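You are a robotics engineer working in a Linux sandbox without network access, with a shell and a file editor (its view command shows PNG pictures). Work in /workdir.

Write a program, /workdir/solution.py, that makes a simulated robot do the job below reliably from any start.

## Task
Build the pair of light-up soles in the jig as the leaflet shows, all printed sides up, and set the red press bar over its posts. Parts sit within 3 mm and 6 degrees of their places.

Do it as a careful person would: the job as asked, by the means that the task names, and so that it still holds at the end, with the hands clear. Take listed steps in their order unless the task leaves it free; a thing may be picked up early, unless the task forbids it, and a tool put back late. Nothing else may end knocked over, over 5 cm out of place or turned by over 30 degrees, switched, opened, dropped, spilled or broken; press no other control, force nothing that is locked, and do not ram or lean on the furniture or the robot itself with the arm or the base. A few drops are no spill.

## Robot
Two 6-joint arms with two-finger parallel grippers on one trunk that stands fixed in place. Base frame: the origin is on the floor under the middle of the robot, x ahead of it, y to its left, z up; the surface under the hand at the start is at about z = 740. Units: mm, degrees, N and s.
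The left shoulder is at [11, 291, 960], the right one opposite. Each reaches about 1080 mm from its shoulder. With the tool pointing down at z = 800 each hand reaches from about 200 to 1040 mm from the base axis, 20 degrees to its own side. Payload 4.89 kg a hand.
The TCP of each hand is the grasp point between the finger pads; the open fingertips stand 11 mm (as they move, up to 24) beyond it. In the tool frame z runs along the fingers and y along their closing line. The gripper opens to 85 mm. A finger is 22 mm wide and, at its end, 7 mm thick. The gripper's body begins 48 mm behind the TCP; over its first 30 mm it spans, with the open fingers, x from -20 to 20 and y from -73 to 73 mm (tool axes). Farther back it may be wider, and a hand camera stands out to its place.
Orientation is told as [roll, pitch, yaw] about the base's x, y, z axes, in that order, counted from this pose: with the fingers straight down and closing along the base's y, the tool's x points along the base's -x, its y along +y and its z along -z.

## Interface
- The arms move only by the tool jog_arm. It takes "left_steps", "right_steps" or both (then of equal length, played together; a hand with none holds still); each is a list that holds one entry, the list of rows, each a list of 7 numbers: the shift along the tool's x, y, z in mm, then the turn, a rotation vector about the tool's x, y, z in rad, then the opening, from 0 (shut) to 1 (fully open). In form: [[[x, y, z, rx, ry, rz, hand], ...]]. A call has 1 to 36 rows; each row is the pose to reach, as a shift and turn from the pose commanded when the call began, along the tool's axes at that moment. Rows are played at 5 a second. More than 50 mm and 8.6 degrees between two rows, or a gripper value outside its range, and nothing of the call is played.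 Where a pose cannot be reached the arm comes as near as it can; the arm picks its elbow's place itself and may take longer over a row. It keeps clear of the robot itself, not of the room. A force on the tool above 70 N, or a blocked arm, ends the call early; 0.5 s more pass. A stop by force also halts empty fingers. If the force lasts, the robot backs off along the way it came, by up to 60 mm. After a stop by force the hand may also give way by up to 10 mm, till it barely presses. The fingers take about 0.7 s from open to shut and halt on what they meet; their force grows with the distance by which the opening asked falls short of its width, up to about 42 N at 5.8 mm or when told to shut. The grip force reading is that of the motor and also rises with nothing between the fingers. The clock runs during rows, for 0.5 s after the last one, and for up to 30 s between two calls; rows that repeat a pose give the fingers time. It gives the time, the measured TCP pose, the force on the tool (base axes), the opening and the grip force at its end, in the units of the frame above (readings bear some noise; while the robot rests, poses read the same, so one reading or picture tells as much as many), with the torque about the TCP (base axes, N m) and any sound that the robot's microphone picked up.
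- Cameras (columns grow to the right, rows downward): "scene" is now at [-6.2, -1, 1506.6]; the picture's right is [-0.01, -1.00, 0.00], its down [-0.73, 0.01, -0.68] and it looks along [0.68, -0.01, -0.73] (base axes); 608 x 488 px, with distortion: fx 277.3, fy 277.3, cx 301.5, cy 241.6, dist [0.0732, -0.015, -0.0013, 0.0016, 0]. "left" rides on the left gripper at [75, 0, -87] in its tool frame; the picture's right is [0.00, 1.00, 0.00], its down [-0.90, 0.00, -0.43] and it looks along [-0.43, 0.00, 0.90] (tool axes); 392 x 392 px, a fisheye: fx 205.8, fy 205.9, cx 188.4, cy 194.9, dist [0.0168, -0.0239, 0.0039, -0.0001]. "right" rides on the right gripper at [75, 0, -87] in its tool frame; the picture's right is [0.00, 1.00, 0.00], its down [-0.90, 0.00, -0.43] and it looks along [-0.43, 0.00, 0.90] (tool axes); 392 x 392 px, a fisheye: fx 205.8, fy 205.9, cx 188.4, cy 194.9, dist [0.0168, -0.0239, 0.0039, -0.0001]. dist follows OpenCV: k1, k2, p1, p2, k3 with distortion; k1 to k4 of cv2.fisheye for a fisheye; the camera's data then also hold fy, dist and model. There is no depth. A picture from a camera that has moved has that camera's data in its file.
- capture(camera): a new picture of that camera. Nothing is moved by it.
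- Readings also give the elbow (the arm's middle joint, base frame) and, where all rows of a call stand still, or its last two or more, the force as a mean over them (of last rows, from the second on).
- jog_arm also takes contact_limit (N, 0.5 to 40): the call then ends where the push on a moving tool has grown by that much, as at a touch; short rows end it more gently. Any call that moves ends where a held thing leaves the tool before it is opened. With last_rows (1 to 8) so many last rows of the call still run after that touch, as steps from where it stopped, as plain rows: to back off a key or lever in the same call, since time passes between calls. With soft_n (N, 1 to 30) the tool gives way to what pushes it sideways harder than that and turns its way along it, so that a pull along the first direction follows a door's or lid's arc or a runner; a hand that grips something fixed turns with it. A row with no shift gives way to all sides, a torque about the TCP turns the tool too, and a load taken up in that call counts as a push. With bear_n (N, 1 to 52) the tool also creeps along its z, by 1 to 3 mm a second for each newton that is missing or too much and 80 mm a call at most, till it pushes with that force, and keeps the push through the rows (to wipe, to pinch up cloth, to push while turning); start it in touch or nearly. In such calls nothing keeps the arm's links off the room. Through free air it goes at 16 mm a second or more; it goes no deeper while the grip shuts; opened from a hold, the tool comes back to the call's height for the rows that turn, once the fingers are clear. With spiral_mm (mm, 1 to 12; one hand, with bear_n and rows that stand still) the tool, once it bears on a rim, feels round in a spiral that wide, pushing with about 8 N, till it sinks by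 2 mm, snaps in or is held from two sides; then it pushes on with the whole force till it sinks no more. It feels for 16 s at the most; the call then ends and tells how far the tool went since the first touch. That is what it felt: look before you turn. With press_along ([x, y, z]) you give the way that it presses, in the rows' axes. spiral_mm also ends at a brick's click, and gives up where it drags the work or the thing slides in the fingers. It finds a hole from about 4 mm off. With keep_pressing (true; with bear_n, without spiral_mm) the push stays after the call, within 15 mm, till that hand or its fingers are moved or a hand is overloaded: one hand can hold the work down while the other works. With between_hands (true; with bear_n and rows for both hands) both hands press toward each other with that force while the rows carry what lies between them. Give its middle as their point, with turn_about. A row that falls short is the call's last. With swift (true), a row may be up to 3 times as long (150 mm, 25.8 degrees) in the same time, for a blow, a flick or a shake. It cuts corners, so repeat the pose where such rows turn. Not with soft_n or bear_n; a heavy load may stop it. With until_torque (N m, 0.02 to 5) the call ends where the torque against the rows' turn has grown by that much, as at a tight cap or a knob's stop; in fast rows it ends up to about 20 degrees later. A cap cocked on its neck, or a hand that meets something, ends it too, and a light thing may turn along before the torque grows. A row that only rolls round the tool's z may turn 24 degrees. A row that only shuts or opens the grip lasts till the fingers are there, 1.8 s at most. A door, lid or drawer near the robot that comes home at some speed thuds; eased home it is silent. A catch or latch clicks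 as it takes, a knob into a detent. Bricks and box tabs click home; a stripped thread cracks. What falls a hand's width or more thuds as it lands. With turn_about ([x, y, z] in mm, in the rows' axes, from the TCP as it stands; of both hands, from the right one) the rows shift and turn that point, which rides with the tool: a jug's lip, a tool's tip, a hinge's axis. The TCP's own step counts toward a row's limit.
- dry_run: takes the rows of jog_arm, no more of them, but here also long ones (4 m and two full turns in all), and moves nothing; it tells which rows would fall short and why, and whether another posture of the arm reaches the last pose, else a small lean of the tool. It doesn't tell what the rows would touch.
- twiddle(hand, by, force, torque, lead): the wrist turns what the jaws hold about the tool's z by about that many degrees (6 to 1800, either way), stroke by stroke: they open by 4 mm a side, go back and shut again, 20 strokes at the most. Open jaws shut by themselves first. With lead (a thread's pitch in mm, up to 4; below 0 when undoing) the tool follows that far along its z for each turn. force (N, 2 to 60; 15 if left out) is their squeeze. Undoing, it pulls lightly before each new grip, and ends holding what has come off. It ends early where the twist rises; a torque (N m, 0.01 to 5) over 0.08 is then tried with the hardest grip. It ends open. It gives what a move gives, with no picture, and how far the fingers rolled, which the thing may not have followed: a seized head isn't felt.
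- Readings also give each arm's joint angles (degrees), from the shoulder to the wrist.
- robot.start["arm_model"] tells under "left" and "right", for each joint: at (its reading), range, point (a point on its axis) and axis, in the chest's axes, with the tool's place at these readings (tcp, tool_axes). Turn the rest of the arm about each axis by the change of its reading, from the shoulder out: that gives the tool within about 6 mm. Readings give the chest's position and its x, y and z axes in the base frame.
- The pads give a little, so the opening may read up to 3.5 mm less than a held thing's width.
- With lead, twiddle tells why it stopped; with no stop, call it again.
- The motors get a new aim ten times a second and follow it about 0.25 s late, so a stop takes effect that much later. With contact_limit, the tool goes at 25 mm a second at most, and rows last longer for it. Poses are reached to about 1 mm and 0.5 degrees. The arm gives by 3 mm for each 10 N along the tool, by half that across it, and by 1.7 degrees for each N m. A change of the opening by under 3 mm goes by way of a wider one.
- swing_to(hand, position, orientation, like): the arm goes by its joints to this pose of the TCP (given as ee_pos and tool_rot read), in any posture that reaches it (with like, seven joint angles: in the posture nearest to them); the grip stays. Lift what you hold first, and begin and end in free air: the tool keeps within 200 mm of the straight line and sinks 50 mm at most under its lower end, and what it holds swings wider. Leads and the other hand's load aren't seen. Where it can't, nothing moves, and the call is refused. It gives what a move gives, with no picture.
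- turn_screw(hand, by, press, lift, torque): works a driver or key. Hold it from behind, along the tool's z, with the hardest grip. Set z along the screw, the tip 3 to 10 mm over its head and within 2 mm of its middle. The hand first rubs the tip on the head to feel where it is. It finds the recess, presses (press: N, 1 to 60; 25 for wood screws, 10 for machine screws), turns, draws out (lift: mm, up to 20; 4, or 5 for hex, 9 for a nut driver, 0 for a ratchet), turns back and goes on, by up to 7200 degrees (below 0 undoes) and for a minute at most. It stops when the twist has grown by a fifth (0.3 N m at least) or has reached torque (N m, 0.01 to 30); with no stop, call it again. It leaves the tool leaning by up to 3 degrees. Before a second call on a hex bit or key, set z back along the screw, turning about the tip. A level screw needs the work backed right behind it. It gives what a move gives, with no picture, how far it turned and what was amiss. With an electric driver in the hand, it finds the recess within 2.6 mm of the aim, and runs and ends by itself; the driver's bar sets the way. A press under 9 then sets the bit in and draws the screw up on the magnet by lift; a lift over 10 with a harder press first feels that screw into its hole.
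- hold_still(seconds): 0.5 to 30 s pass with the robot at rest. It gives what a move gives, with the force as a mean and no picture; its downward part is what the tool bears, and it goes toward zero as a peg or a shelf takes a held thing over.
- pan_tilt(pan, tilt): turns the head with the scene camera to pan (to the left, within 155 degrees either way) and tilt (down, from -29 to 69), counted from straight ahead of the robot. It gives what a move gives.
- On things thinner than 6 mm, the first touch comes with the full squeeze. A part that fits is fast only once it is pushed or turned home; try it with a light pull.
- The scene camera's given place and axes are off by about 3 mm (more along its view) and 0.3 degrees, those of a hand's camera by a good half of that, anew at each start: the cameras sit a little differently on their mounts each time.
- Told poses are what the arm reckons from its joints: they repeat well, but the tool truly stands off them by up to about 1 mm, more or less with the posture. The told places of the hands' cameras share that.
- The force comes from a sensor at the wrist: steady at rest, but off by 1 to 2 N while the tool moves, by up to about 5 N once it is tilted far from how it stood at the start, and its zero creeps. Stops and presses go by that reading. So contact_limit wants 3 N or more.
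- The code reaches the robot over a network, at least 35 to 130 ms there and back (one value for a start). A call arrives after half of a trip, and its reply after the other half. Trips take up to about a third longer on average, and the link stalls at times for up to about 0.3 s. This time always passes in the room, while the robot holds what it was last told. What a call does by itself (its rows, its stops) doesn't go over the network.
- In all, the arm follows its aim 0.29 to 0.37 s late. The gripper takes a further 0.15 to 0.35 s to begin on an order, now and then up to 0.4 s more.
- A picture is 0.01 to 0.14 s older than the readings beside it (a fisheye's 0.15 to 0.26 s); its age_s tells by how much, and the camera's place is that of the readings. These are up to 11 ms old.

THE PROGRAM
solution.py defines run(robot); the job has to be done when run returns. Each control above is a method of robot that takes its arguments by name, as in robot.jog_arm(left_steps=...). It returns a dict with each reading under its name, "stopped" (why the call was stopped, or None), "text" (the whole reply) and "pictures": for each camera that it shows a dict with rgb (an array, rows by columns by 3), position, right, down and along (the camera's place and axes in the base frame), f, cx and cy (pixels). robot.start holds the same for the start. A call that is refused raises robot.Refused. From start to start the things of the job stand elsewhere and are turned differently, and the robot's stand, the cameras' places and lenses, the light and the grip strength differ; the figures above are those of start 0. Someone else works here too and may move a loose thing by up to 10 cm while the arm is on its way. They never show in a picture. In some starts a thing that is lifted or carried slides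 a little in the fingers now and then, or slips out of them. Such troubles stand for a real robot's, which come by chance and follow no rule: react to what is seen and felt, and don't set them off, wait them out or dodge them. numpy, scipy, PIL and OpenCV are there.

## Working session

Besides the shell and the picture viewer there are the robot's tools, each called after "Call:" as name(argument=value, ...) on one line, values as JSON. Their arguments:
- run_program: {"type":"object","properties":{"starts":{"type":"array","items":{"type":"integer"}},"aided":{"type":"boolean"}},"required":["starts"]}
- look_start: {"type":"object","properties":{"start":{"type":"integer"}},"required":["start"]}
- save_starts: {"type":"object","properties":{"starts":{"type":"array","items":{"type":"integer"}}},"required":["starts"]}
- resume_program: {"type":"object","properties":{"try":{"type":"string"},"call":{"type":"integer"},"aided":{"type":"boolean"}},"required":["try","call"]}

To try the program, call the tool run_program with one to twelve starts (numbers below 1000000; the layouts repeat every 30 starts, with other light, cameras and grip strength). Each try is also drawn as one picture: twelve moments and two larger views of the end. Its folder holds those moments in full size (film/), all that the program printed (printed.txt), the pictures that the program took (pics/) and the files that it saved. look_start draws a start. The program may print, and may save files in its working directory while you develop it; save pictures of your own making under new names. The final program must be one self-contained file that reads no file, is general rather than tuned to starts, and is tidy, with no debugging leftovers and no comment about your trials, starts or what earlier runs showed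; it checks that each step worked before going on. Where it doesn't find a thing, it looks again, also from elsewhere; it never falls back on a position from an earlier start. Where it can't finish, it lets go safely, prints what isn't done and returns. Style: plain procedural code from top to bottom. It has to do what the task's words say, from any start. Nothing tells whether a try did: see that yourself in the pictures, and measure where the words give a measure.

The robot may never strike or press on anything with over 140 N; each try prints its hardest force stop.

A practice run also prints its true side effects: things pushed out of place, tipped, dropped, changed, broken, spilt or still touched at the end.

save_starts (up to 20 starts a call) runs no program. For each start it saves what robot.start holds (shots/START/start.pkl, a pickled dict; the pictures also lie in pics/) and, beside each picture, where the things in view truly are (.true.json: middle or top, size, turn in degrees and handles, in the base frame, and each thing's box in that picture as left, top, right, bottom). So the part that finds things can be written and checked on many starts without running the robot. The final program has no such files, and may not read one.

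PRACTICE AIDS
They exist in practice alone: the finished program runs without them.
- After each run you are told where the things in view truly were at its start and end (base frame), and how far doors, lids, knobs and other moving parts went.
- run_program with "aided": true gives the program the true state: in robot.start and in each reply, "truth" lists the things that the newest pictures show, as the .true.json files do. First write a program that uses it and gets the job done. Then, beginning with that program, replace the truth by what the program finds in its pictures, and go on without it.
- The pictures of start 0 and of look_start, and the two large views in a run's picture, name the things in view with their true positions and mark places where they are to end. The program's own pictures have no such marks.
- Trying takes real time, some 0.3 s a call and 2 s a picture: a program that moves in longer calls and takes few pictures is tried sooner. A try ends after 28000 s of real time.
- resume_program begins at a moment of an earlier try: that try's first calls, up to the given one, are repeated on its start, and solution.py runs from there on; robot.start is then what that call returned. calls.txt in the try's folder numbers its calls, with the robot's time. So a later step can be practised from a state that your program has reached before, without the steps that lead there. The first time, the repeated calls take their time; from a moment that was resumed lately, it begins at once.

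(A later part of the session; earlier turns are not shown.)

Call:
run_program(starts=[436])

```text
start 436: the program ran to its end; ended at 770 s after 405 calls; force stops 0; side effects: none; picture: runs/046_start436/film.png
truly, at the start (base frame, mm): left outsole middle [579.0, 33.0, 749.0], turned -96.0 degrees; light module middle [792.0, 272.0, 746.0], turned -75.0 degrees; arch support middle [790.0, -81.0, 746.0], turned 110.0 degrees; toe cushion middle [787.0, 132.0, 746.0], turned -146.0 degrees; left midsole middle [567.0, 507.0, 759.0], turned -116.0 degrees; left insole middle [532.0, -183.0, 758.0], turned -110.0 degrees; right outsole middle [813.0, 490.0, 749.0], turned 1.0 degrees; light module middle [857.0, 347.0, 746.0], turned -140.0 degrees; arch support middle [707.0, -210.0, 746.0], turned -130.0 degrees; toe cushion middle [989.0, -101.0, 746.0], turned -1.0 degrees; right midsole middle [561.0, -95.0, 759.0], turned -107.0 degrees; right insole middle [605.0, 592.0, 758.0], turned -113.0 degrees; press bar middle [579.0, -358.0, 752.0], turned -28.0 degrees; wooden rest middle [544.0, -138.0, 748.0], turned -108.0 degrees; wooden rest middle [584.0, 551.0, 748.0], turned -114.0 degrees
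truly, at the end (base frame, mm): left outsole middle [666.0, 252.0, 757.0], turned -90.0 degrees; left insole middle [665.0, 252.0, 766.0], turned -89.0 degrees; right outsole middle [665.0, 147.0, 757.0], turned -90.0 degrees; right insole middle [665.0, 147.0, 766.0], turned -90.0 degrees; press bar middle [620.0, 200.0, 780.0], turned 90.0 degrees; wooden rest middle [584.0, 551.0, 748.0], turned -114.0 degrees
Both soles are built and the press bar is on.
```

```bash
cd /workdir && md5sum solution.py final_v4.py && ls runs | tail -4 && cat hidden.py && grep -c hold_still runs/046_start436/calls.txt
```

```text
e9b56b5c129b35ceb2a68d69dd9f0a4b  solution.py
e9b56b5c129b35ceb2a68d69dd9f0a4b  final_v4.py
044_start437
044_start438
044_start439
046_start436
"""hidden.py RUN jigx,jigy ... : top-down views of the jig before the insoles and at the end"""
import sys, glob, json, numpy as np, cv2
from PIL import Image
import core
run = sys.argv[1]
dirs = sorted(glob.glob(f'runs/{run}_*'), key=lambda p: int(p.split('start')[1]))
tiles = []
for d, a in zip(dirs, sys.argv[2:]):
    jx, jy = map(float, a.split(','))
    before = last = None
    for j in sorted(glob.glob(d + '/pics/*.json')):
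        if 'true' in j or 'scene' in j: continue
        m = json.load(open(j)); p = m['position']
        if abs(p[0] - jx) > 110 or abs(p[1] - jy) > 75 or p[2] < 925: continue
        m['rgb'] = np.array(Image.open(j.replace('.json', '.png')).convert('RGB'))
        m.setdefault('fy', m['f']); m.setdefault('model', 'fisheye')
        v = core.make_view(m)
        g = core.ground_grid((jx - 100, jy - 130), (jx + 100, jy + 130), 764, 0.7)
        px = core.project(v, g)
        top = np.clip(core.sample(v['image'], px, cv2.INTER_CUBIC), 0, 255).astype(np.uint8)[::-1, ::-1]
        o = [core.colour_share(v, 'orange', np.array([[jx + 40 + dx, jy + s * 52, 764] for dx in (-5, 0, 5)], float)) for s in (1, -1)]
        if min(o) > 0.4: before = top
        last = top
    t = np.hstack([before if before is not None else last * 0, last]).copy()
    cv2.putText(t, d.split('start')[1], (4, 16), 0, 0.55, (255, 255, 0), 2)
    tiles.append(t)
if len(tiles) % 2: tiles.append(tiles[0] * 0)
Image.fromarray(np.vstack([np.hstack(tiles[i:i + 2]) for i in range(0, len(tiles), 2)])).save('v/hidden.png')
3
```

View /workdir/runs/046_start436/film.png

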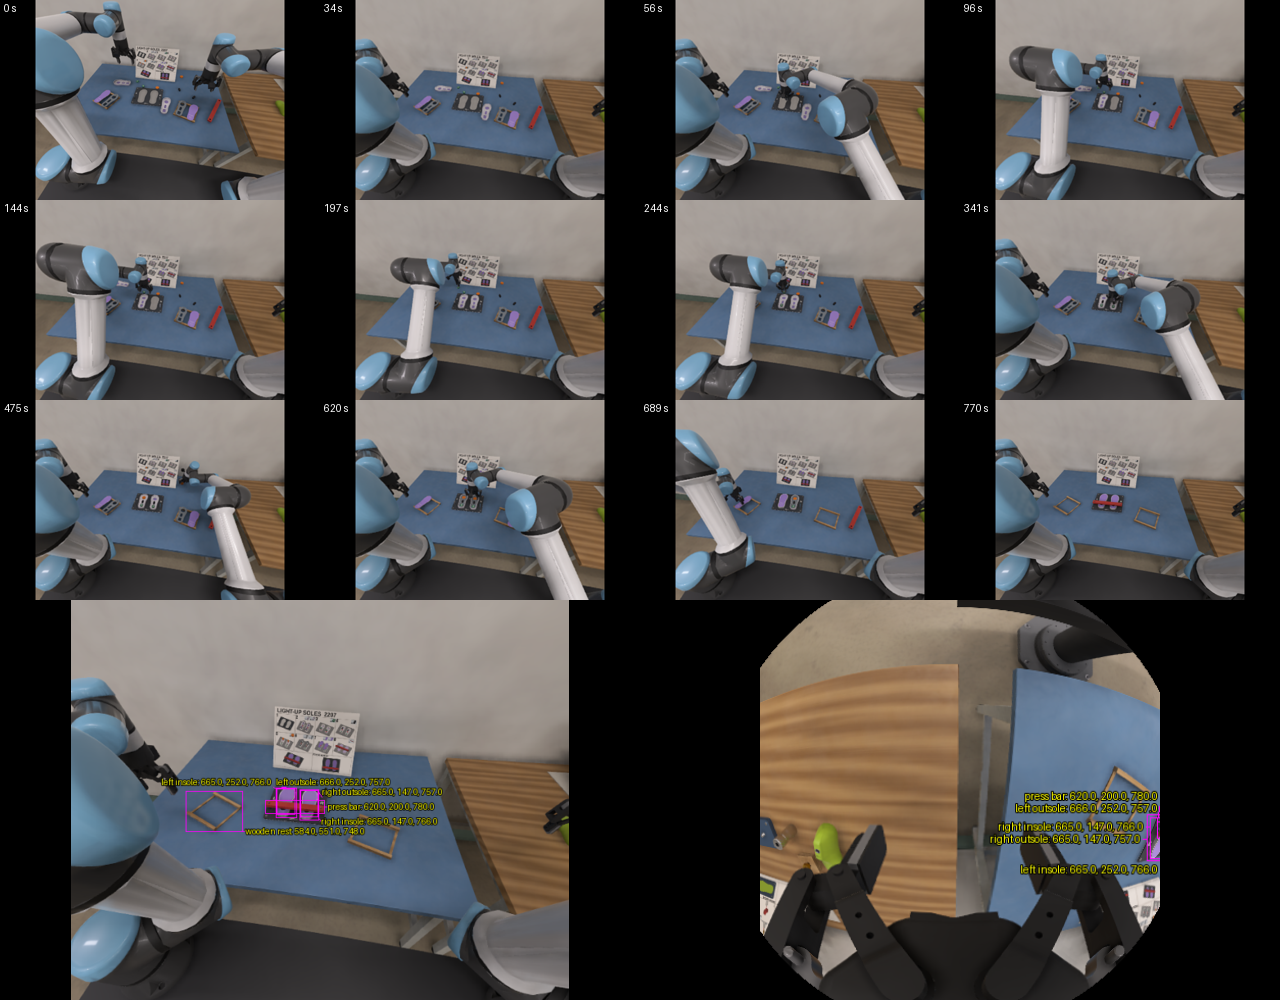

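Call:
run_program(starts=[440,441,442,443,444,445,446,447,448,449])

```text
start 440: the program ran to its end; ended at 610 s after 350 calls; force stops 0; side effects: none; picture: runs/047_start440/film.png
truly, at the start (base frame, mm): left outsole middle [707.0, -53.0, 749.0], turned -96.0 degrees; light module middle [843.0, 163.0, 746.0], turned -16.0 degrees; arch support middle [973.0, -153.0, 746.0], turned -140.0 degrees; toe cushion middle [847.0, 28.0, 746.0], turned -65.0 degrees; left midsole middle [644.0, 503.0, 759.0], turned -62.0 degrees; left insole middle [678.0, -284.0, 758.0], turned -79.0 degrees; right outsole middle [643.0, 332.0, 749.0], turned -73.0 degrees; light module middle [823.0, 613.0, 746.0], turned -33.0 degrees; arch support middle [836.0, -189.0, 746.0], turned 139.0 degrees; toe cushion middle [806.0, -246.0, 746.0], turned -61.0 degrees; right midsole middle [658.0, -194.0, 759.0], turned -76.0 degrees; right insole middle [598.0, 584.0, 758.0], turned -59.0 degrees; press bar middle [916.0, -327.0, 752.0], turned 93.0 degrees; wooden rest middle [665.0, -240.0, 748.0], turned -77.0 degrees; wooden rest middle [618.0, 542.0, 748.0], turned -61.0 degrees
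truly, at the end (base frame, mm): left outsole middle [716.0, 203.0, 757.0], turned -90.0 degrees; left insole middle [715.0, 203.0, 766.0], turned -90.0 degrees; right outsole middle [716.0, 97.0, 757.0], turned -90.0 degrees; right insole middle [715.0, 98.0, 766.0], turned -90.0 degrees; press bar middle [670.0, 149.0, 780.0], turned -90.0 degrees; wooden rest middle [618.0, 542.0, 748.0], turned -61.0 degrees
Both soles are built and the press bar is on.

start 441: the program ran to its end; ended at 639 s after 368 calls; force stops 0; side effects: none; picture: runs/047_start441/film.png
truly, at the start (base frame, mm): left outsole middle [584.0, -56.0, 749.0], turned -82.0 degrees; light module middle [720.0, 308.0, 746.0], turned -35.0 degrees; arch support middle [819.0, 3.0, 746.0], turned -49.0 degrees; toe cushion middle [903.0, -129.0, 746.0], turned -136.0 degrees; left midsole middle [739.0, 448.0, 759.0], turned -98.0 degrees; left insole middle [669.0, -265.0, 758.0], turned -88.0 degrees; right outsole middle [856.0, 290.0, 749.0], turned -165.0 degrees; light module middle [738.0, 635.0, 746.0], turned 3.0 degrees; arch support middle [803.0, -235.0, 746.0], turned -140.0 degrees; toe cushion middle [811.0, -153.0, 746.0], turned 63.0 degrees; right midsole middle [663.0, -172.0, 759.0], turned -85.0 degrees; right insole middle [750.0, 540.0, 758.0], turned -95.0 degrees; press bar middle [702.0, -401.0, 752.0], turned 151.0 degrees; wooden rest middle [663.0, -219.0, 748.0], turned -86.0 degrees
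truly, at the end (base frame, mm): left outsole middle [715.0, 202.0, 757.0], turned -90.0 degrees; left insole middle [715.0, 203.0, 766.0], turned -90.0 degrees; right outsole middle [716.0, 97.0, 757.0], turned -90.0 degrees; right insole middle [715.0, 97.0, 766.0], turned -90.0 degrees; press bar middle [670.0, 149.0, 780.0], turned -90.0 degrees; wooden rest middle [742.0, 494.0, 748.0], turned -97.0 degrees
Both soles are built and the press bar is on.

start 442: the program ran to its end; ended at 689 s after 385 calls; force stops 0; side effects: none; picture: runs/047_start442/film.png
truly, at the start (base frame, mm): left outsole middle [421.0, -28.0, 749.0], turned -64.0 degrees; light module middle [729.0, 194.0, 746.0], turned -157.0 degrees; arch support middle [752.0, -147.0, 746.0], turned 37.0 degrees; toe cushion middle [745.0, 84.0, 746.0], turned 165.0 degrees; left midsole middle [698.0, 383.0, 759.0], turned -66.0 degrees; left insole middle [570.0, -354.0, 758.0], turned -88.0 degrees; right outsole middle [572.0, 244.0, 749.0], turned -97.0 degrees; light module middle [774.0, 264.0, 746.0], turned 112.0 degrees; arch support middle [680.0, -155.0, 746.0], turned -46.0 degrees; toe cushion middle [790.0, -332.0, 746.0], turned 76.0 degrees; right midsole middle [564.0, -262.0, 759.0], turned -85.0 degrees; right insole middle [658.0, 467.0, 758.0], turned -63.0 degrees; press bar middle [478.0, -484.0, 752.0], turned 28.0 degrees; wooden rest middle [564.0, -308.0, 748.0], turned -87.0 degrees; wooden rest middle [675.0, 424.0, 748.0], turned -64.0 degrees; leaflet middle [958.0, 55.0, 873.0], turned -92.0 degrees
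truly, at the end (base frame, mm): left outsole middle [616.0, 103.0, 757.0], turned -90.0 degrees; left insole middle [615.0, 103.0, 766.0], turned -90.0 degrees; right outsole middle [616.0, -3.0, 757.0], turned -90.0 degrees; right insole middle [615.0, -3.0, 766.0], turned -90.0 degrees; press bar middle [570.0, 50.0, 780.0], turned 90.0 degrees; wooden rest middle [675.0, 424.0, 748.0], turned -64.0 degrees; wooden rest middle [564.0, -308.0, 748.0], turned -86.0 degrees
Both soles are built and the press bar is on.

start 443: the program ran to its end; ended at 628 s after 336 calls; force stops 0; side effects: none; picture: runs/047_start443/film.png
truly, at the start (base frame, mm): left outsole middle [560.0, 19.0, 749.0], turned 93.0 degrees; light module middle [744.0, 152.0, 746.0], turned 4.0 degrees; arch support middle [784.0, 79.0, 746.0], turned -77.0 degrees; toe cushion middle [745.0, 12.0, 746.0], turned 84.0 degrees; left midsole middle [491.0, 501.0, 759.0], turned -89.0 degrees; left insole middle [551.0, -195.0, 758.0], turned -91.0 degrees; right outsole middle [549.0, 364.0, 749.0], turned -85.0 degrees; light module middle [723.0, 379.0, 746.0], turned -157.0 degrees; arch support middle [719.0, -185.0, 746.0], turned -67.0 degrees; toe cushion middle [726.0, -87.0, 746.0], turned 57.0 degrees; right midsole middle [550.0, -102.0, 759.0], turned -88.0 degrees; right insole middle [488.0, 594.0, 758.0], turned -86.0 degrees; press bar middle [753.0, -319.0, 752.0], turned -168.0 degrees; wooden rest middle [548.0, -149.0, 748.0], turned -89.0 degrees; wooden rest middle [486.0, 547.0, 748.0], turned -88.0 degrees
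truly, at the end (base frame, mm): left outsole middle [616.0, 253.0, 757.0], turned -90.0 degrees; left insole middle [615.0, 252.0, 766.0], turned -90.0 degrees; right outsole middle [616.0, 147.0, 757.0], turned -90.0 degrees; right midsole middle [615.0, 148.0, 760.0], turned -90.0 degrees; right insole middle [615.0, 147.0, 766.0], turned -90.0 degrees; press bar middle [571.0, 199.0, 780.0], turned -90.0 degrees; wooden rest middle [486.0, 547.0, 748.0], turned -88.0 degrees; green last middle [620.0, -870.0, 773.0], turned -102.0 degrees
Both soles are built and the press bar is on.

start 444: the program ran to its end; ended at 683 s after 371 calls; force stops 0; side effects: none; picture: runs/047_start444/film.png
truly, at the start (base frame, mm): left outsole middle [649.0, 5.0, 749.0], turned -91.0 degrees; light module middle [888.0, 402.0, 746.0], turned 80.0 degrees; arch support middle [861.0, -18.0, 746.0], turned 62.0 degrees; toe cushion middle [889.0, 38.0, 746.0], turned -147.0 degrees; left midsole middle [658.0, 510.0, 759.0], turned -109.0 degrees; left insole middle [694.0, -202.0, 758.0], turned -91.0 degrees; right outsole middle [761.0, 374.0, 749.0], turned 100.0 degrees; light module middle [889.0, 544.0, 746.0], turned 80.0 degrees; arch support middle [1000.0, -54.0, 746.0], turned 22.0 degrees; toe cushion middle [898.0, 214.0, 746.0], turned 3.0 degrees; right midsole middle [694.0, -109.0, 759.0], turned -88.0 degrees; right insole middle [686.0, 598.0, 758.0], turned -106.0 degrees; press bar middle [846.0, -328.0, 752.0], turned 157.0 degrees; wooden rest middle [691.0, -156.0, 748.0], turned -90.0 degrees
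truly, at the end (base frame, mm): left outsole middle [715.0, 252.0, 757.0], turned -90.0 degrees; left insole middle [715.0, 252.0, 766.0], turned -90.0 degrees; right outsole middle [716.0, 147.0, 757.0], turned -90.0 degrees; right insole middle [716.0, 147.0, 766.0], turned -90.0 degrees; press bar middle [670.0, 200.0, 780.0], turned -90.0 degrees; wooden rest middle [669.0, 555.0, 748.0], turned -107.0 degrees
Both soles are built and the press bar is on.

start 445: the program ran to its end; ended at 681 s after 383 calls; force stops 0; side effects: none; picture: runs/047_start445/film.png
truly, at the start (base frame, mm): left outsole middle [602.0, -55.0, 749.0], turned -104.0 degrees; light module middle [887.0, 82.0, 746.0], turned 118.0 degrees; arch support middle [792.0, -132.0, 746.0], turned -26.0 degrees; toe cushion middle [922.0, -456.0, 746.0], turned 142.0 degrees; left midsole middle [771.0, 407.0, 759.0], turned -95.0 degrees; left insole middle [755.0, -302.0, 758.0], turned -92.0 degrees; right outsole middle [802.0, 282.0, 749.0], turned -73.0 degrees; light module middle [652.0, 450.0, 746.0], turned -97.0 degrees; arch support middle [1005.0, -174.0, 746.0], turned -172.0 degrees; toe cushion middle [971.0, -305.0, 746.0], turned 171.0 degrees; right midsole middle [755.0, -209.0, 759.0], turned -89.0 degrees; right insole middle [777.0, 500.0, 758.0], turned -92.0 degrees; press bar middle [802.0, -373.0, 752.0], turned 1.0 degrees; wooden rest middle [752.0, -255.0, 748.0], turned -90.0 degrees
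truly, at the end (base frame, mm): left outsole middle [766.0, 152.0, 757.0], turned -90.0 degrees; left insole middle [765.0, 152.0, 766.0], turned -90.0 degrees; right outsole middle [766.0, 47.0, 757.0], turned -90.0 degrees; right insole middle [766.0, 47.0, 766.0], turned -90.0 degrees; press bar middle [721.0, 100.0, 780.0], turned 90.0 degrees; wooden rest middle [771.0, 453.0, 748.0], turned -93.0 degrees
Both soles are built and the press bar is on.

start 446: the program ran to its end; ended at 656 s after 367 calls; force stops 0; side effects: none; picture: runs/047_start446/film.png
truly, at the start (base frame, mm): left outsole middle [471.0, 63.0, 749.0], turned -101.0 degrees; light module middle [826.0, 64.0, 746.0], turned -58.0 degrees; arch support middle [822.0, -26.0, 746.0], turned -34.0 degrees; toe cushion middle [637.0, -63.0, 746.0], turned -150.0 degrees; left midsole middle [762.0, 473.0, 759.0], turned -87.0 degrees; left insole middle [647.0, -257.0, 758.0], turned -95.0 degrees; right outsole middle [568.0, 346.0, 749.0], turned -118.0 degrees; light module middle [728.0, 325.0, 746.0], turned 116.0 degrees; arch support middle [961.0, -176.0, 746.0], turned -67.0 degrees; toe cushion middle [567.0, -414.0, 746.0], turned 24.0 degrees; right midsole middle [653.0, -164.0, 759.0], turned -92.0 degrees; right insole middle [755.0, 566.0, 758.0], turned -84.0 degrees; press bar middle [690.0, -342.0, 752.0], turned -2.0 degrees; wooden rest middle [647.0, -210.0, 748.0], turned -93.0 degrees
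truly, at the end (base frame, mm): left outsole middle [666.0, 202.0, 757.0], turned -89.0 degrees; left insole middle [665.0, 202.0, 766.0], turned -89.0 degrees; right outsole middle [666.0, 97.0, 757.0], turned -90.0 degrees; right insole middle [665.0, 97.0, 766.0], turned -90.0 degrees; press bar middle [620.0, 149.0, 780.0], turned 90.0 degrees; wooden rest middle [756.0, 519.0, 748.0], turned -86.0 degrees
Both soles are built and the press bar is on.

start 447: the program ran to its end; ended at 778 s after 420 calls; force stops 0; side effects: none; picture: runs/047_start447/film.png
truly, at the start (base frame, mm): left outsole middle [618.0, -128.0, 749.0], turned -87.0 degrees; light module middle [602.0, 600.0, 746.0], turned -161.0 degrees; arch support middle [696.0, -51.0, 746.0], turned -59.0 degrees; toe cushion middle [974.0, -229.0, 746.0], turned -163.0 degrees; left midsole middle [615.0, 395.0, 759.0], turned -93.0 degrees; left insole middle [603.0, -343.0, 758.0], turned -101.0 degrees; right outsole middle [837.0, 511.0, 749.0], turned -33.0 degrees; light module middle [529.0, 279.0, 746.0], turned -174.0 degrees; arch support middle [789.0, -87.0, 746.0], turned 155.0 degrees; toe cushion middle [802.0, -208.0, 746.0], turned 47.0 degrees; right midsole middle [618.0, -251.0, 759.0], turned -98.0 degrees; right insole middle [616.0, 488.0, 758.0], turned -90.0 degrees; press bar middle [597.0, -456.0, 752.0], turned 16.0 degrees; wooden rest middle [607.0, -297.0, 748.0], turned -99.0 degrees; wooden rest middle [612.0, 442.0, 748.0], turned -91.0 degrees
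truly, at the end (base frame, mm): left outsole middle [616.0, 153.0, 757.0], turned -90.0 degrees; left insole middle [615.0, 153.0, 766.0], turned -90.0 degrees; right outsole middle [615.0, 47.0, 757.0], turned -91.0 degrees; right midsole middle [615.0, 48.0, 760.0], turned -91.0 degrees; right insole middle [615.0, 47.0, 766.0], turned -91.0 degrees; press bar middle [571.0, 99.0, 780.0], turned 90.0 degrees; wooden rest middle [612.0, 442.0, 748.0], turned -91.0 degrees; wooden rest middle [607.0, -296.0, 748.0], turned -99.0 degrees
Both soles are built and the press bar is on.

start 448: the program ran to its end; ended at 621 s after 341 calls; force stops 0; side effects: none; picture: runs/047_start448/film.png
truly, at the start (base frame, mm): left outsole middle [610.0, 48.0, 749.0], turned -90.0 degrees; light module middle [816.0, 633.0, 746.0], turned 39.0 degrees; arch support middle [791.0, 48.0, 746.0], turned -63.0 degrees; toe cushion middle [826.0, 175.0, 746.0], turned -52.0 degrees; left midsole middle [601.0, 579.0, 759.0], turned -111.0 degrees; left insole middle [655.0, -141.0, 758.0], turned -90.0 degrees; right outsole middle [655.0, 425.0, 749.0], turned -79.0 degrees; light module middle [786.0, 337.0, 746.0], turned 107.0 degrees; arch support middle [774.0, -17.0, 746.0], turned 123.0 degrees; toe cushion middle [883.0, -75.0, 746.0], turned 62.0 degrees; right midsole middle [652.0, -48.0, 759.0], turned -87.0 degrees; right insole middle [631.0, 667.0, 758.0], turned -108.0 degrees; press bar middle [742.0, -287.0, 752.0], turned -156.0 degrees; wooden rest middle [651.0, -94.0, 748.0], turned -88.0 degrees
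truly, at the end (base frame, mm): left outsole middle [666.0, 302.0, 757.0], turned -90.0 degrees; left insole middle [665.0, 302.0, 766.0], turned -90.0 degrees; right outsole middle [665.0, 197.0, 757.0], turned -90.0 degrees; right insole middle [665.0, 197.0, 766.0], turned -90.0 degrees; press bar middle [620.0, 250.0, 780.0], turned -90.0 degrees; wooden rest middle [613.0, 624.0, 748.0], turned -109.0 degrees; green last middle [670.0, -821.0, 773.0], turned -102.0 degrees
Both soles are built and the press bar is on.

start 449: the program ran to its end; ended at 773 s after 419 calls; force stops 0; side effects: none; picture: runs/047_start449/film.png
truly, at the start (base frame, mm): left outsole middle [629.0, -41.0, 749.0], turned -89.0 degrees; light module middle [778.0, 321.0, 746.0], turned -32.0 degrees; arch support middle [877.0, 106.0, 746.0], turned -131.0 degrees; toe cushion middle [845.0, -79.0, 746.0], turned -112.0 degrees; left midsole middle [616.0, 494.0, 759.0], turned -77.0 degrees; left insole middle [575.0, -273.0, 758.0], turned -128.0 degrees; right outsole middle [520.0, 296.0, 749.0], turned 105.0 degrees; light module middle [870.0, 330.0, 746.0], turned -129.0 degrees; arch support middle [889.0, 159.0, 746.0], turned 120.0 degrees; toe cushion middle [831.0, -228.0, 746.0], turned 35.0 degrees; right midsole middle [630.0, -198.0, 759.0], turned -125.0 degrees; right insole middle [593.0, 584.0, 758.0], turned -74.0 degrees; press bar middle [796.0, -404.0, 752.0], turned 170.0 degrees; wooden rest middle [602.0, 538.0, 748.0], turned -75.0 degrees; wooden rest middle [600.0, -233.0, 748.0], turned -126.0 degrees
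truly, at the end (base frame, mm): left outsole middle [716.0, 203.0, 757.0], turned -90.0 degrees; left insole middle [715.0, 203.0, 766.0], turned -89.0 degrees; right outsole middle [715.0, 97.0, 757.0], turned -90.0 degrees; right insole middle [715.0, 97.0, 766.0], turned -90.0 degrees; press bar middle [670.0, 149.0, 780.0], turned -90.0 degrees; wooden rest middle [602.0, 538.0, 748.0], turned -75.0 degrees
Both soles are built and the press bar is on.
```

```bash
cd /workdir && python3 hidden.py 047 716,150 715,150 616,50 616,200 715,200 766,100 666,150 616,100 665,250 715,150; for d in runs/046_* runs/047_*; do echo $d hold_still $(grep -c hold_still $d/calls.txt) printed: $(cat $d/printed.txt | tr '\n' '|'); done; grep -n "hold_still" solution.py
```

```text
runs/046_start436 hold_still 3 printed: Both soles are built and the press bar is on.|
runs/047_start440 hold_still 1 printed: Both soles are built and the press bar is on.|
runs/047_start441 hold_still 3 printed: Both soles are built and the press bar is on.|
runs/047_start442 hold_still 3 printed: Both soles are built and the press bar is on.|
runs/047_start443 hold_still 1 printed: Both soles are built and the press bar is on.|
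runs/047_start444 hold_still 1 printed: Both soles are built and the press bar is on.|
runs/047_start445 hold_still 2 printed: Both soles are built and the press bar is on.|
runs/047_start446 hold_still 1 printed: Both soles are built and the press bar is on.|
runs/047_start447 hold_still 2 printed: Both soles are built and the press bar is on.|
runs/047_start448 hold_still 1 printed: Both soles are built and the press bar is on.|
runs/047_start449 hold_still 4 printed: Both soles are built and the press bar is on.|
597:            rig['reading'] = rig['robot'].hold_still(seconds=0.5)
731:        rig['reading'] = rig['robot'].hold_still(seconds=0.5)
```

View /workdir/v/hidden.png

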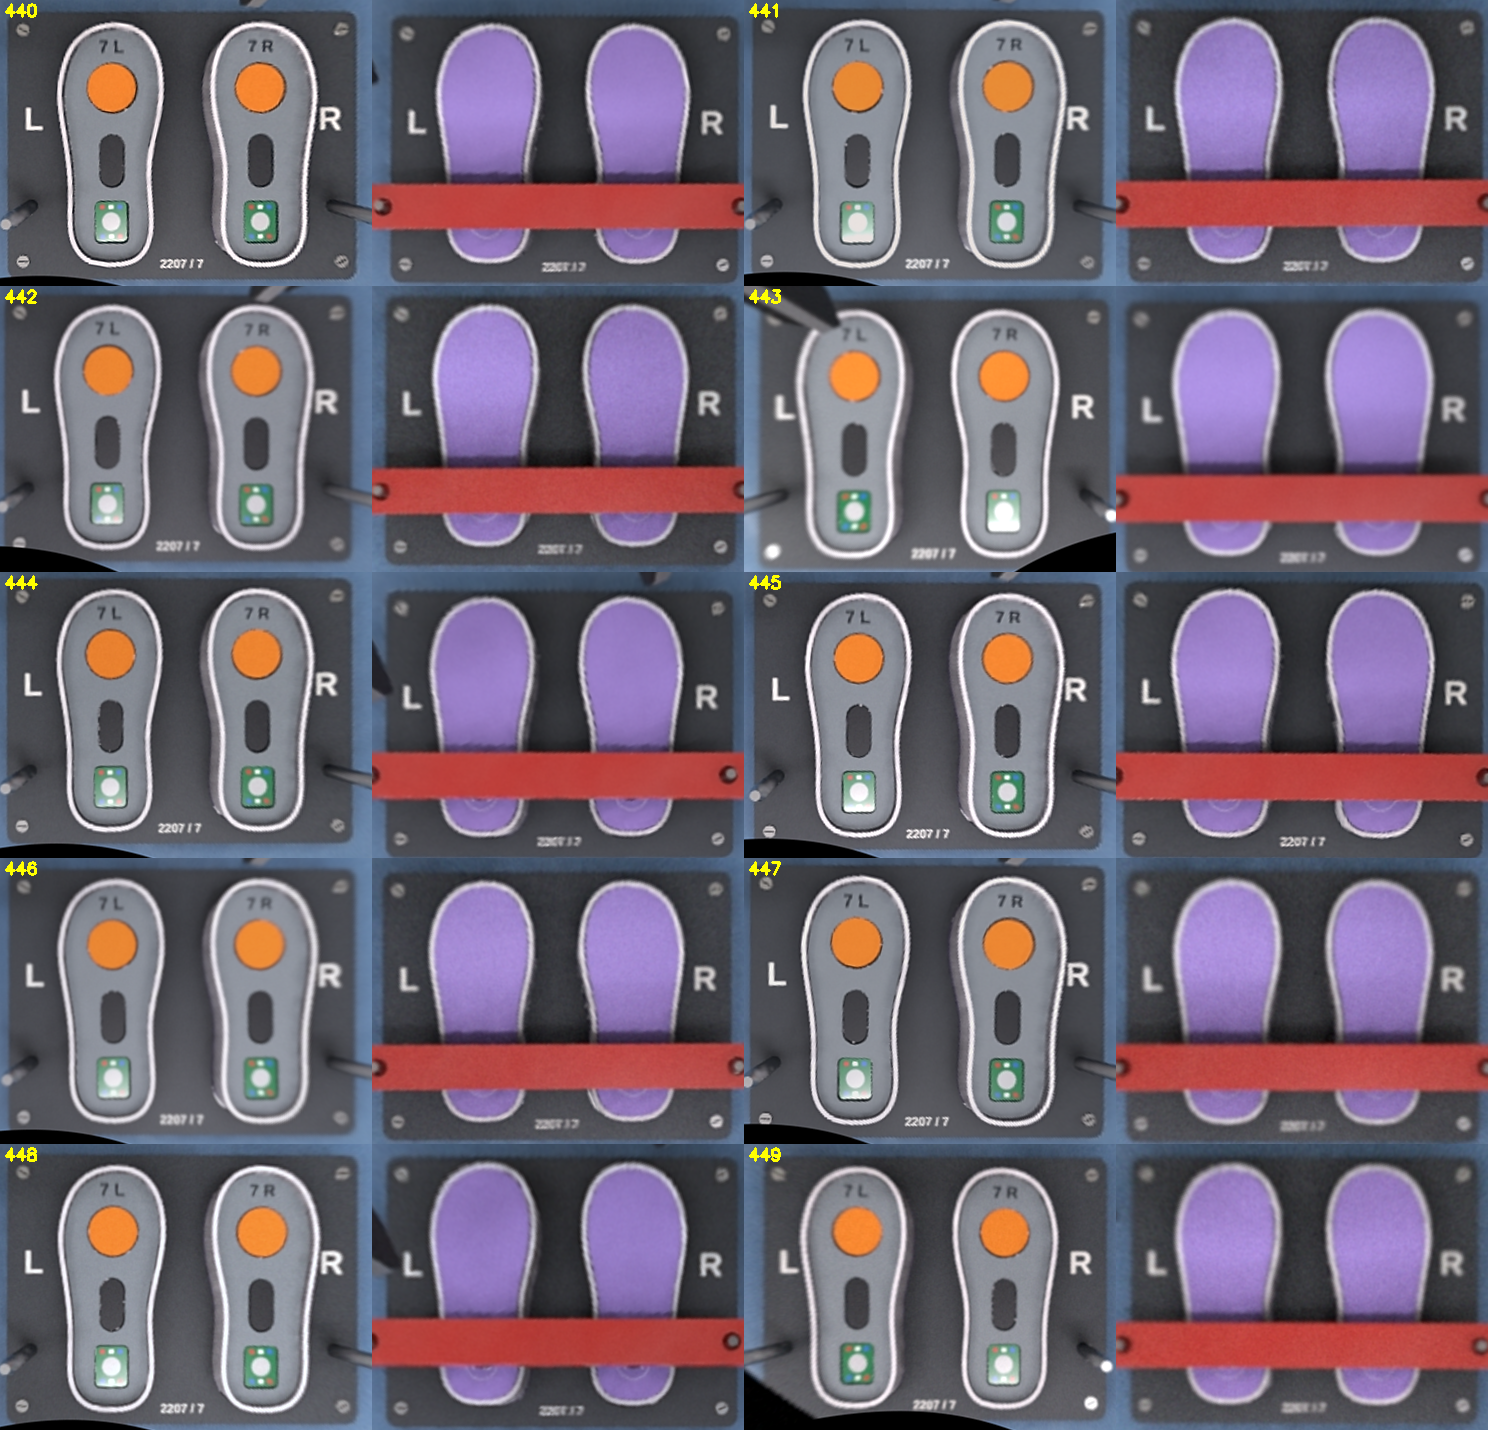

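Call:
run_program(starts=[450,451,452,453,454,455,456,457,458,459])

```text
start 450: the program ran to its end; ended at 654 s after 348 calls; force stops 0; side effects: none; picture: runs/048_start450/film.png
truly, at the start (base frame, mm): left outsole middle [747.0, -147.0, 749.0], turned -100.0 degrees; light module middle [838.0, 73.0, 746.0], turned 161.0 degrees; arch support middle [765.0, -350.0, 746.0], turned -150.0 degrees; toe cushion middle [782.0, -6.0, 746.0], turned -85.0 degrees; left midsole middle [574.0, 403.0, 759.0], turned -109.0 degrees; left insole middle [639.0, -348.0, 758.0], turned -95.0 degrees; right outsole middle [767.0, 233.0, 749.0], turned -112.0 degrees; light module middle [769.0, 395.0, 746.0], turned -139.0 degrees; arch support middle [928.0, -232.0, 746.0], turned 124.0 degrees; toe cushion middle [942.0, -307.0, 746.0], turned -72.0 degrees; right midsole middle [644.0, -255.0, 759.0], turned -92.0 degrees; right insole middle [602.0, 492.0, 758.0], turned -106.0 degrees; press bar middle [699.0, -503.0, 752.0], turned -34.0 degrees; wooden rest middle [639.0, -301.0, 748.0], turned -93.0 degrees
truly, at the end (base frame, mm): left outsole middle [666.0, 103.0, 757.0], turned -90.0 degrees; left insole middle [666.0, 103.0, 766.0], turned -91.0 degrees; right outsole middle [665.0, -3.0, 757.0], turned -90.0 degrees; right insole middle [665.0, -2.0, 766.0], turned -90.0 degrees; press bar middle [620.0, 50.0, 780.0], turned 90.0 degrees; wooden rest middle [585.0, 448.0, 748.0], turned -108.0 degrees; wooden rest middle [639.0, -301.0, 748.0], turned -93.0 degrees
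Both soles are built and the press bar is on.

start 451: the program ran to its end; ended at 632 s after 350 calls; force stops 0; side effects: none; picture: runs/048_start451/film.png
truly, at the start (base frame, mm): left outsole middle [654.0, -45.0, 749.0], turned -74.0 degrees; light module middle [494.0, 234.0, 746.0], turned 177.0 degrees; arch support middle [732.0, -183.0, 746.0], turned 91.0 degrees; toe cushion middle [883.0, -123.0, 746.0], turned -37.0 degrees; left midsole middle [532.0, 480.0, 759.0], turned -99.0 degrees; left insole middle [593.0, -263.0, 758.0], turned -87.0 degrees; right outsole middle [705.0, 353.0, 749.0], turned -99.0 degrees; light module middle [692.0, 441.0, 746.0], turned 42.0 degrees; arch support middle [759.0, -236.0, 746.0], turned 75.0 degrees; toe cushion middle [936.0, -237.0, 746.0], turned -54.0 degrees; right midsole middle [585.0, -171.0, 759.0], turned -84.0 degrees; right insole middle [545.0, 572.0, 758.0], turned -96.0 degrees; press bar middle [684.0, -387.0, 752.0], turned -164.0 degrees; wooden rest middle [586.0, -217.0, 748.0], turned -85.0 degrees
truly, at the end (base frame, mm): left outsole middle [615.0, 203.0, 757.0], turned -90.0 degrees; left insole middle [615.0, 203.0, 766.0], turned -90.0 degrees; right outsole middle [616.0, 97.0, 757.0], turned -90.0 degrees; right insole middle [616.0, 97.0, 766.0], turned -90.0 degrees; press bar middle [570.0, 149.0, 780.0], turned -90.0 degrees; wooden rest middle [536.0, 526.0, 748.0], turned -98.0 degrees
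Both soles are built and the press bar is on.

start 452: the program ran to its end; ended at 642 s after 352 calls; force stops 0; side effects: none; picture: runs/048_start452/film.png
truly, at the start (base frame, mm): left outsole middle [608.0, -70.0, 749.0], turned -96.0 degrees; light module middle [438.0, 491.0, 746.0], turned -94.0 degrees; arch support middle [796.0, -63.0, 746.0], turned 107.0 degrees; toe cushion middle [756.0, -163.0, 746.0], turned -14.0 degrees; left midsole middle [728.0, 308.0, 759.0], turned -81.0 degrees; left insole middle [611.0, -293.0, 758.0], turned -87.0 degrees; right outsole middle [417.0, 220.0, 749.0], turned -93.0 degrees; light module middle [730.0, 51.0, 746.0], turned 86.0 degrees; arch support middle [734.0, 135.0, 746.0], turned -62.0 degrees; toe cushion middle [802.0, -257.0, 746.0], turned -123.0 degrees; right midsole middle [605.0, -200.0, 759.0], turned -84.0 degrees; right insole middle [711.0, 399.0, 758.0], turned -78.0 degrees; press bar middle [563.0, -377.0, 752.0], turned -178.0 degrees; wooden rest middle [717.0, 353.0, 748.0], turned -79.0 degrees; wooden rest middle [605.0, -247.0, 748.0], turned -86.0 degrees; leaflet middle [950.0, 91.0, 873.0], turned -92.0 degrees
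truly, at the end (base frame, mm): left outsole middle [615.0, 152.0, 757.0], turned -90.0 degrees; left insole middle [615.0, 153.0, 766.0], turned -89.0 degrees; right outsole middle [615.0, 47.0, 757.0], turned -90.0 degrees; right insole middle [614.0, 48.0, 766.0], turned -90.0 degrees; press bar middle [570.0, 99.0, 780.0], turned -90.0 degrees; wooden rest middle [717.0, 353.0, 748.0], turned -79.0 degrees
Both soles are built and the press bar is on.

start 453: the program ran to its end; ended at 635 s after 351 calls; force stops 0; side effects: none; picture: runs/048_start453/film.png
truly, at the start (base frame, mm): left outsole middle [556.0, -99.0, 749.0], turned -90.0 degrees; light module middle [794.0, 212.0, 746.0], turned -88.0 degrees; arch support middle [735.0, 94.0, 746.0], turned 21.0 degrees; toe cushion middle [827.0, -303.0, 746.0], turned -17.0 degrees; left midsole middle [660.0, 454.0, 759.0], turned -60.0 degrees; left insole middle [549.0, -302.0, 758.0], turned -85.0 degrees; right outsole middle [585.0, 306.0, 749.0], turned 106.0 degrees; light module middle [726.0, 289.0, 746.0], turned -100.0 degrees; arch support middle [798.0, 106.0, 746.0], turned -1.0 degrees; toe cushion middle [520.0, -422.0, 746.0], turned 142.0 degrees; right midsole middle [538.0, -210.0, 759.0], turned -82.0 degrees; right insole middle [611.0, 533.0, 758.0], turned -57.0 degrees; press bar middle [759.0, -97.0, 752.0], turned 91.0 degrees; wooden rest middle [540.0, -256.0, 748.0], turned -83.0 degrees; leaflet middle [943.0, 138.0, 873.0], turned -90.0 degrees; wooden rest middle [633.0, 492.0, 748.0], turned -58.0 degrees
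truly, at the end (base frame, mm): left outsole middle [616.0, 152.0, 757.0], turned -90.0 degrees; left insole middle [615.0, 152.0, 766.0], turned -90.0 degrees; right outsole middle [616.0, 47.0, 757.0], turned -90.0 degrees; right insole middle [616.0, 48.0, 766.0], turned -90.0 degrees; press bar middle [570.0, 100.0, 780.0], turned 90.0 degrees; wooden rest middle [633.0, 492.0, 748.0], turned -58.0 degrees; wooden rest middle [540.0, -256.0, 748.0], turned -83.0 degrees
Both soles are built and the press bar is on.

start 454: the program ran to its end; ended at 695 s after 360 calls; force stops 0; side effects: none; picture: runs/048_start454/film.png
truly, at the start (base frame, mm): left outsole middle [660.0, 25.0, 749.0], turned 94.0 degrees; light module middle [851.0, 360.0, 746.0], turned 66.0 degrees; arch support middle [835.0, -14.0, 746.0], turned -147.0 degrees; toe cushion middle [926.0, -104.0, 746.0], turned 85.0 degrees; left midsole middle [633.0, 550.0, 759.0], turned -91.0 degrees; left insole middle [666.0, -192.0, 758.0], turned -72.0 degrees; right outsole middle [531.0, 394.0, 749.0], turned -114.0 degrees; light module middle [884.0, 562.0, 746.0], turned -18.0 degrees; arch support middle [878.0, 143.0, 746.0], turned -9.0 degrees; toe cushion middle [628.0, -381.0, 746.0], turned 4.0 degrees; right midsole middle [634.0, -104.0, 759.0], turned -69.0 degrees; right insole middle [632.0, 643.0, 758.0], turned -88.0 degrees; press bar middle [640.0, -296.0, 752.0], turned 1.0 degrees; wooden rest middle [647.0, -149.0, 748.0], turned -70.0 degrees
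truly, at the end (base frame, mm): left outsole middle [716.0, 253.0, 757.0], turned -90.0 degrees; left insole middle [715.0, 253.0, 766.0], turned -90.0 degrees; right outsole middle [716.0, 147.0, 757.0], turned -90.0 degrees; right insole middle [715.0, 147.0, 766.0], turned -90.0 degrees; press bar middle [670.0, 199.0, 780.0], turned 90.0 degrees; wooden rest middle [630.0, 596.0, 748.0], turned -89.0 degrees
Both soles are built and the press bar is on.

start 455: the program ran to its end; ended at 817 s after 449 calls; force stops 0; side effects: none; picture: runs/048_start455/film.png
truly, at the start (base frame, mm): left outsole middle [645.0, -123.0, 749.0], turned -103.0 degrees; light module middle [919.0, 366.0, 746.0], turned 23.0 degrees; arch support middle [773.0, -221.0, 746.0], turned 108.0 degrees; toe cushion middle [846.0, -61.0, 746.0], turned 3.0 degrees; left midsole middle [617.0, 386.0, 759.0], turned -94.0 degrees; left insole middle [616.0, -352.0, 758.0], turned -81.0 degrees; right outsole middle [570.0, 252.0, 749.0], turned 95.0 degrees; light module middle [788.0, 316.0, 746.0], turned -11.0 degrees; arch support middle [783.0, -100.0, 746.0], turned 130.0 degrees; toe cushion middle [839.0, -330.0, 746.0], turned 111.0 degrees; right midsole middle [599.0, -260.0, 759.0], turned -78.0 degrees; right insole middle [621.0, 479.0, 758.0], turned -91.0 degrees; press bar middle [724.0, -513.0, 752.0], turned -26.0 degrees; wooden rest middle [605.0, -307.0, 748.0], turned -79.0 degrees
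truly, at the end (base frame, mm): left outsole middle [716.0, 103.0, 757.0], turned -90.0 degrees; left insole middle [715.0, 103.0, 766.0], turned -90.0 degrees; right outsole middle [716.0, -3.0, 757.0], turned -90.0 degrees; right insole middle [715.0, -3.0, 766.0], turned -90.0 degrees; press bar middle [670.0, 50.0, 780.0], turned 90.0 degrees; wooden rest middle [616.0, 432.0, 748.0], turned -92.0 degrees; wooden rest middle [605.0, -307.0, 748.0], turned -79.0 degrees
Both soles are built and the press bar is on.

start 456: the program ran to its end; ended at 548 s after 330 calls; force stops 0; side effects: none; picture: runs/048_start456/film.png
truly, at the start (base frame, mm): left outsole middle [597.0, 18.0, 749.0], turned -98.0 degrees; light module middle [680.0, 371.0, 746.0], turned -115.0 degrees; arch support middle [738.0, 24.0, 746.0], turned -53.0 degrees; toe cushion middle [836.0, -72.0, 746.0], turned -176.0 degrees; left midsole middle [487.0, 501.0, 759.0], turned -80.0 degrees; left insole middle [569.0, -195.0, 758.0], turned -102.0 degrees; right outsole middle [462.0, 360.0, 749.0], turned 103.0 degrees; light module middle [643.0, 613.0, 746.0], turned 148.0 degrees; arch support middle [746.0, -202.0, 746.0], turned 124.0 degrees; toe cushion middle [824.0, -215.0, 746.0], turned 60.0 degrees; right midsole middle [586.0, -104.0, 759.0], turned -99.0 degrees; right insole middle [468.0, 592.0, 758.0], turned -77.0 degrees; press bar middle [665.0, -344.0, 752.0], turned 28.0 degrees; wooden rest middle [574.0, -149.0, 748.0], turned -101.0 degrees; leaflet middle [949.0, 181.0, 873.0], turned -90.0 degrees; wooden rest middle [474.0, 546.0, 748.0], turned -78.0 degrees
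truly, at the end (base frame, mm): left outsole middle [615.0, 252.0, 757.0], turned -90.0 degrees; left insole middle [616.0, 252.0, 766.0], turned -90.0 degrees; right outsole middle [616.0, 147.0, 757.0], turned -90.0 degrees; right insole middle [615.0, 147.0, 766.0], turned -90.0 degrees; press bar middle [571.0, 199.0, 780.0], turned 90.0 degrees; wooden rest middle [474.0, 545.0, 748.0], turned -78.0 degrees; green last middle [620.0, -870.0, 773.0], turned -102.0 degrees
Both soles are built and the press bar is on.

start 457: the program ran to its end; ended at 628 s after 347 calls; force stops 0; side effects: none; picture: runs/048_start457/film.png
truly, at the start (base frame, mm): left outsole middle [613.0, -114.0, 749.0], turned -110.0 degrees; light module middle [925.0, 420.0, 746.0], turned 139.0 degrees; arch support middle [811.0, -36.0, 746.0], turned -49.0 degrees; toe cushion middle [870.0, -179.0, 746.0], turned -83.0 degrees; left midsole middle [680.0, 441.0, 759.0], turned -68.0 degrees; left insole middle [572.0, -337.0, 758.0], turned -84.0 degrees; right outsole middle [745.0, 274.0, 749.0], turned -93.0 degrees; light module middle [784.0, 116.0, 746.0], turned 28.0 degrees; arch support middle [834.0, -94.0, 746.0], turned -13.0 degrees; toe cushion middle [849.0, 132.0, 746.0], turned 11.0 degrees; right midsole middle [560.0, -244.0, 759.0], turned -81.0 degrees; right insole middle [643.0, 526.0, 758.0], turned -65.0 degrees; press bar middle [690.0, -438.0, 752.0], turned 178.0 degrees; wooden rest middle [563.0, -291.0, 748.0], turned -83.0 degrees
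truly, at the end (base frame, mm): left outsole middle [665.0, 153.0, 757.0], turned -89.0 degrees; left insole middle [665.0, 153.0, 766.0], turned -89.0 degrees; right outsole middle [666.0, 47.0, 757.0], turned -90.0 degrees; right insole middle [665.0, 47.0, 766.0], turned -90.0 degrees; press bar middle [620.0, 100.0, 780.0], turned -90.0 degrees; wooden rest middle [659.0, 482.0, 748.0], turned -66.0 degrees; wooden rest middle [563.0, -291.0, 748.0], turned -83.0 degrees
Both soles are built and the press bar is on.

start 458: the program ran to its end; ended at 642 s after 357 calls; force stops 0; side effects: none; picture: runs/048_start458/film.png
truly, at the start (base frame, mm): left outsole middle [550.0, -77.0, 749.0], turned -108.0 degrees; light module middle [735.0, 278.0, 746.0], turned 39.0 degrees; arch support middle [495.0, 62.0, 746.0], turned -150.0 degrees; toe cushion middle [719.0, -132.0, 746.0], turned -37.0 degrees; left midsole middle [560.0, 436.0, 759.0], turned -106.0 degrees; left insole middle [543.0, -292.0, 758.0], turned -85.0 degrees; right outsole middle [529.0, 268.0, 749.0], turned -82.0 degrees; light module middle [676.0, 264.0, 746.0], turned 161.0 degrees; arch support middle [782.0, -307.0, 746.0], turned 86.0 degrees; toe cushion middle [622.0, -455.0, 746.0], turned 125.0 degrees; right midsole middle [533.0, -200.0, 759.0], turned -82.0 degrees; right insole middle [583.0, 526.0, 758.0], turned -103.0 degrees; press bar middle [640.0, -390.0, 752.0], turned 0.0 degrees; wooden rest middle [535.0, -246.0, 748.0], turned -84.0 degrees; leaflet middle [926.0, 29.0, 873.0], turned -95.0 degrees; wooden rest middle [569.0, 481.0, 748.0], turned -104.0 degrees
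truly, at the end (base frame, mm): left outsole middle [616.0, 153.0, 757.0], turned -90.0 degrees; left insole middle [615.0, 152.0, 766.0], turned -90.0 degrees; right outsole middle [616.0, 47.0, 757.0], turned -90.0 degrees; right insole middle [615.0, 48.0, 766.0], turned -90.0 degrees; press bar middle [571.0, 100.0, 780.0], turned 90.0 degrees; wooden rest middle [569.0, 481.0, 748.0], turned -104.0 degrees; wooden rest middle [535.0, -246.0, 748.0], turned -84.0 degrees
Both soles are built and the press bar is on.

start 459: the program ran to its end; ended at 815 s after 443 calls; force stops 0; side effects: none; picture: runs/048_start459/film.png
truly, at the start (base frame, mm): left outsole middle [551.0, -27.0, 749.0], turned -118.0 degrees; light module middle [873.0, 461.0, 746.0], turned -61.0 degrees; arch support middle [775.0, -175.0, 746.0], turned -41.0 degrees; toe cushion middle [953.0, -190.0, 746.0], turned 47.0 degrees; left midsole middle [683.0, 510.0, 759.0], turned -75.0 degrees; left insole middle [597.0, -268.0, 758.0], turned -108.0 degrees; right outsole middle [736.0, 364.0, 749.0], turned 108.0 degrees; light module middle [815.0, 247.0, 746.0], turned 99.0 degrees; arch support middle [876.0, -166.0, 746.0], turned 61.0 degrees; toe cushion middle [801.0, -234.0, 746.0], turned 163.0 degrees; right midsole middle [623.0, -179.0, 759.0], turned -105.0 degrees; right insole middle [657.0, 599.0, 758.0], turned -72.0 degrees; press bar middle [651.0, -385.0, 752.0], turned -14.0 degrees; wooden rest middle [607.0, -223.0, 748.0], turned -106.0 degrees
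truly, at the end (base frame, mm): left outsole middle [666.0, 202.0, 757.0], turned -90.0 degrees; left insole middle [665.0, 202.0, 766.0], turned -90.0 degrees; right outsole middle [666.0, 97.0, 757.0], turned -90.0 degrees; right insole middle [665.0, 97.0, 766.0], turned -90.0 degrees; press bar middle [620.0, 149.0, 780.0], turned 90.0 degrees; wooden rest middle [667.0, 554.0, 748.0], turned -73.0 degrees
Both soles are built and the press bar is on.
```

```bash
cd /workdir && python3 hidden.py 048 666,50 615,150 615,100 616,100 716,200 716,50 615,200 665,100 616,100 666,150; for d in runs/048_*; do echo $d hold_still $(grep -c hold_still $d/calls.txt) printed: $(cat $d/printed.txt | tr '\n' '|'); done
```

```text
runs/048_start450 hold_still 3 printed: Both soles are built and the press bar is on.|
runs/048_start451 hold_still 2 printed: Both soles are built and the press bar is on.|
runs/048_start452 hold_still 1 printed: Both soles are built and the press bar is on.|
runs/048_start453 hold_still 2 printed: Both soles are built and the press bar is on.|
runs/048_start454 hold_still 1 printed: Both soles are built and the press bar is on.|
runs/048_start455 hold_still 4 printed: Both soles are built and the press bar is on.|
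runs/048_start456 hold_still 1 printed: Both soles are built and the press bar is on.|
runs/048_start457 hold_still 1 printed: Both soles are built and the press bar is on.|
runs/048_start458 hold_still 1 printed: Both soles are built and the press bar is on.|
runs/048_start459 hold_still 5 printed: Both soles are built and the press bar is on.|
```

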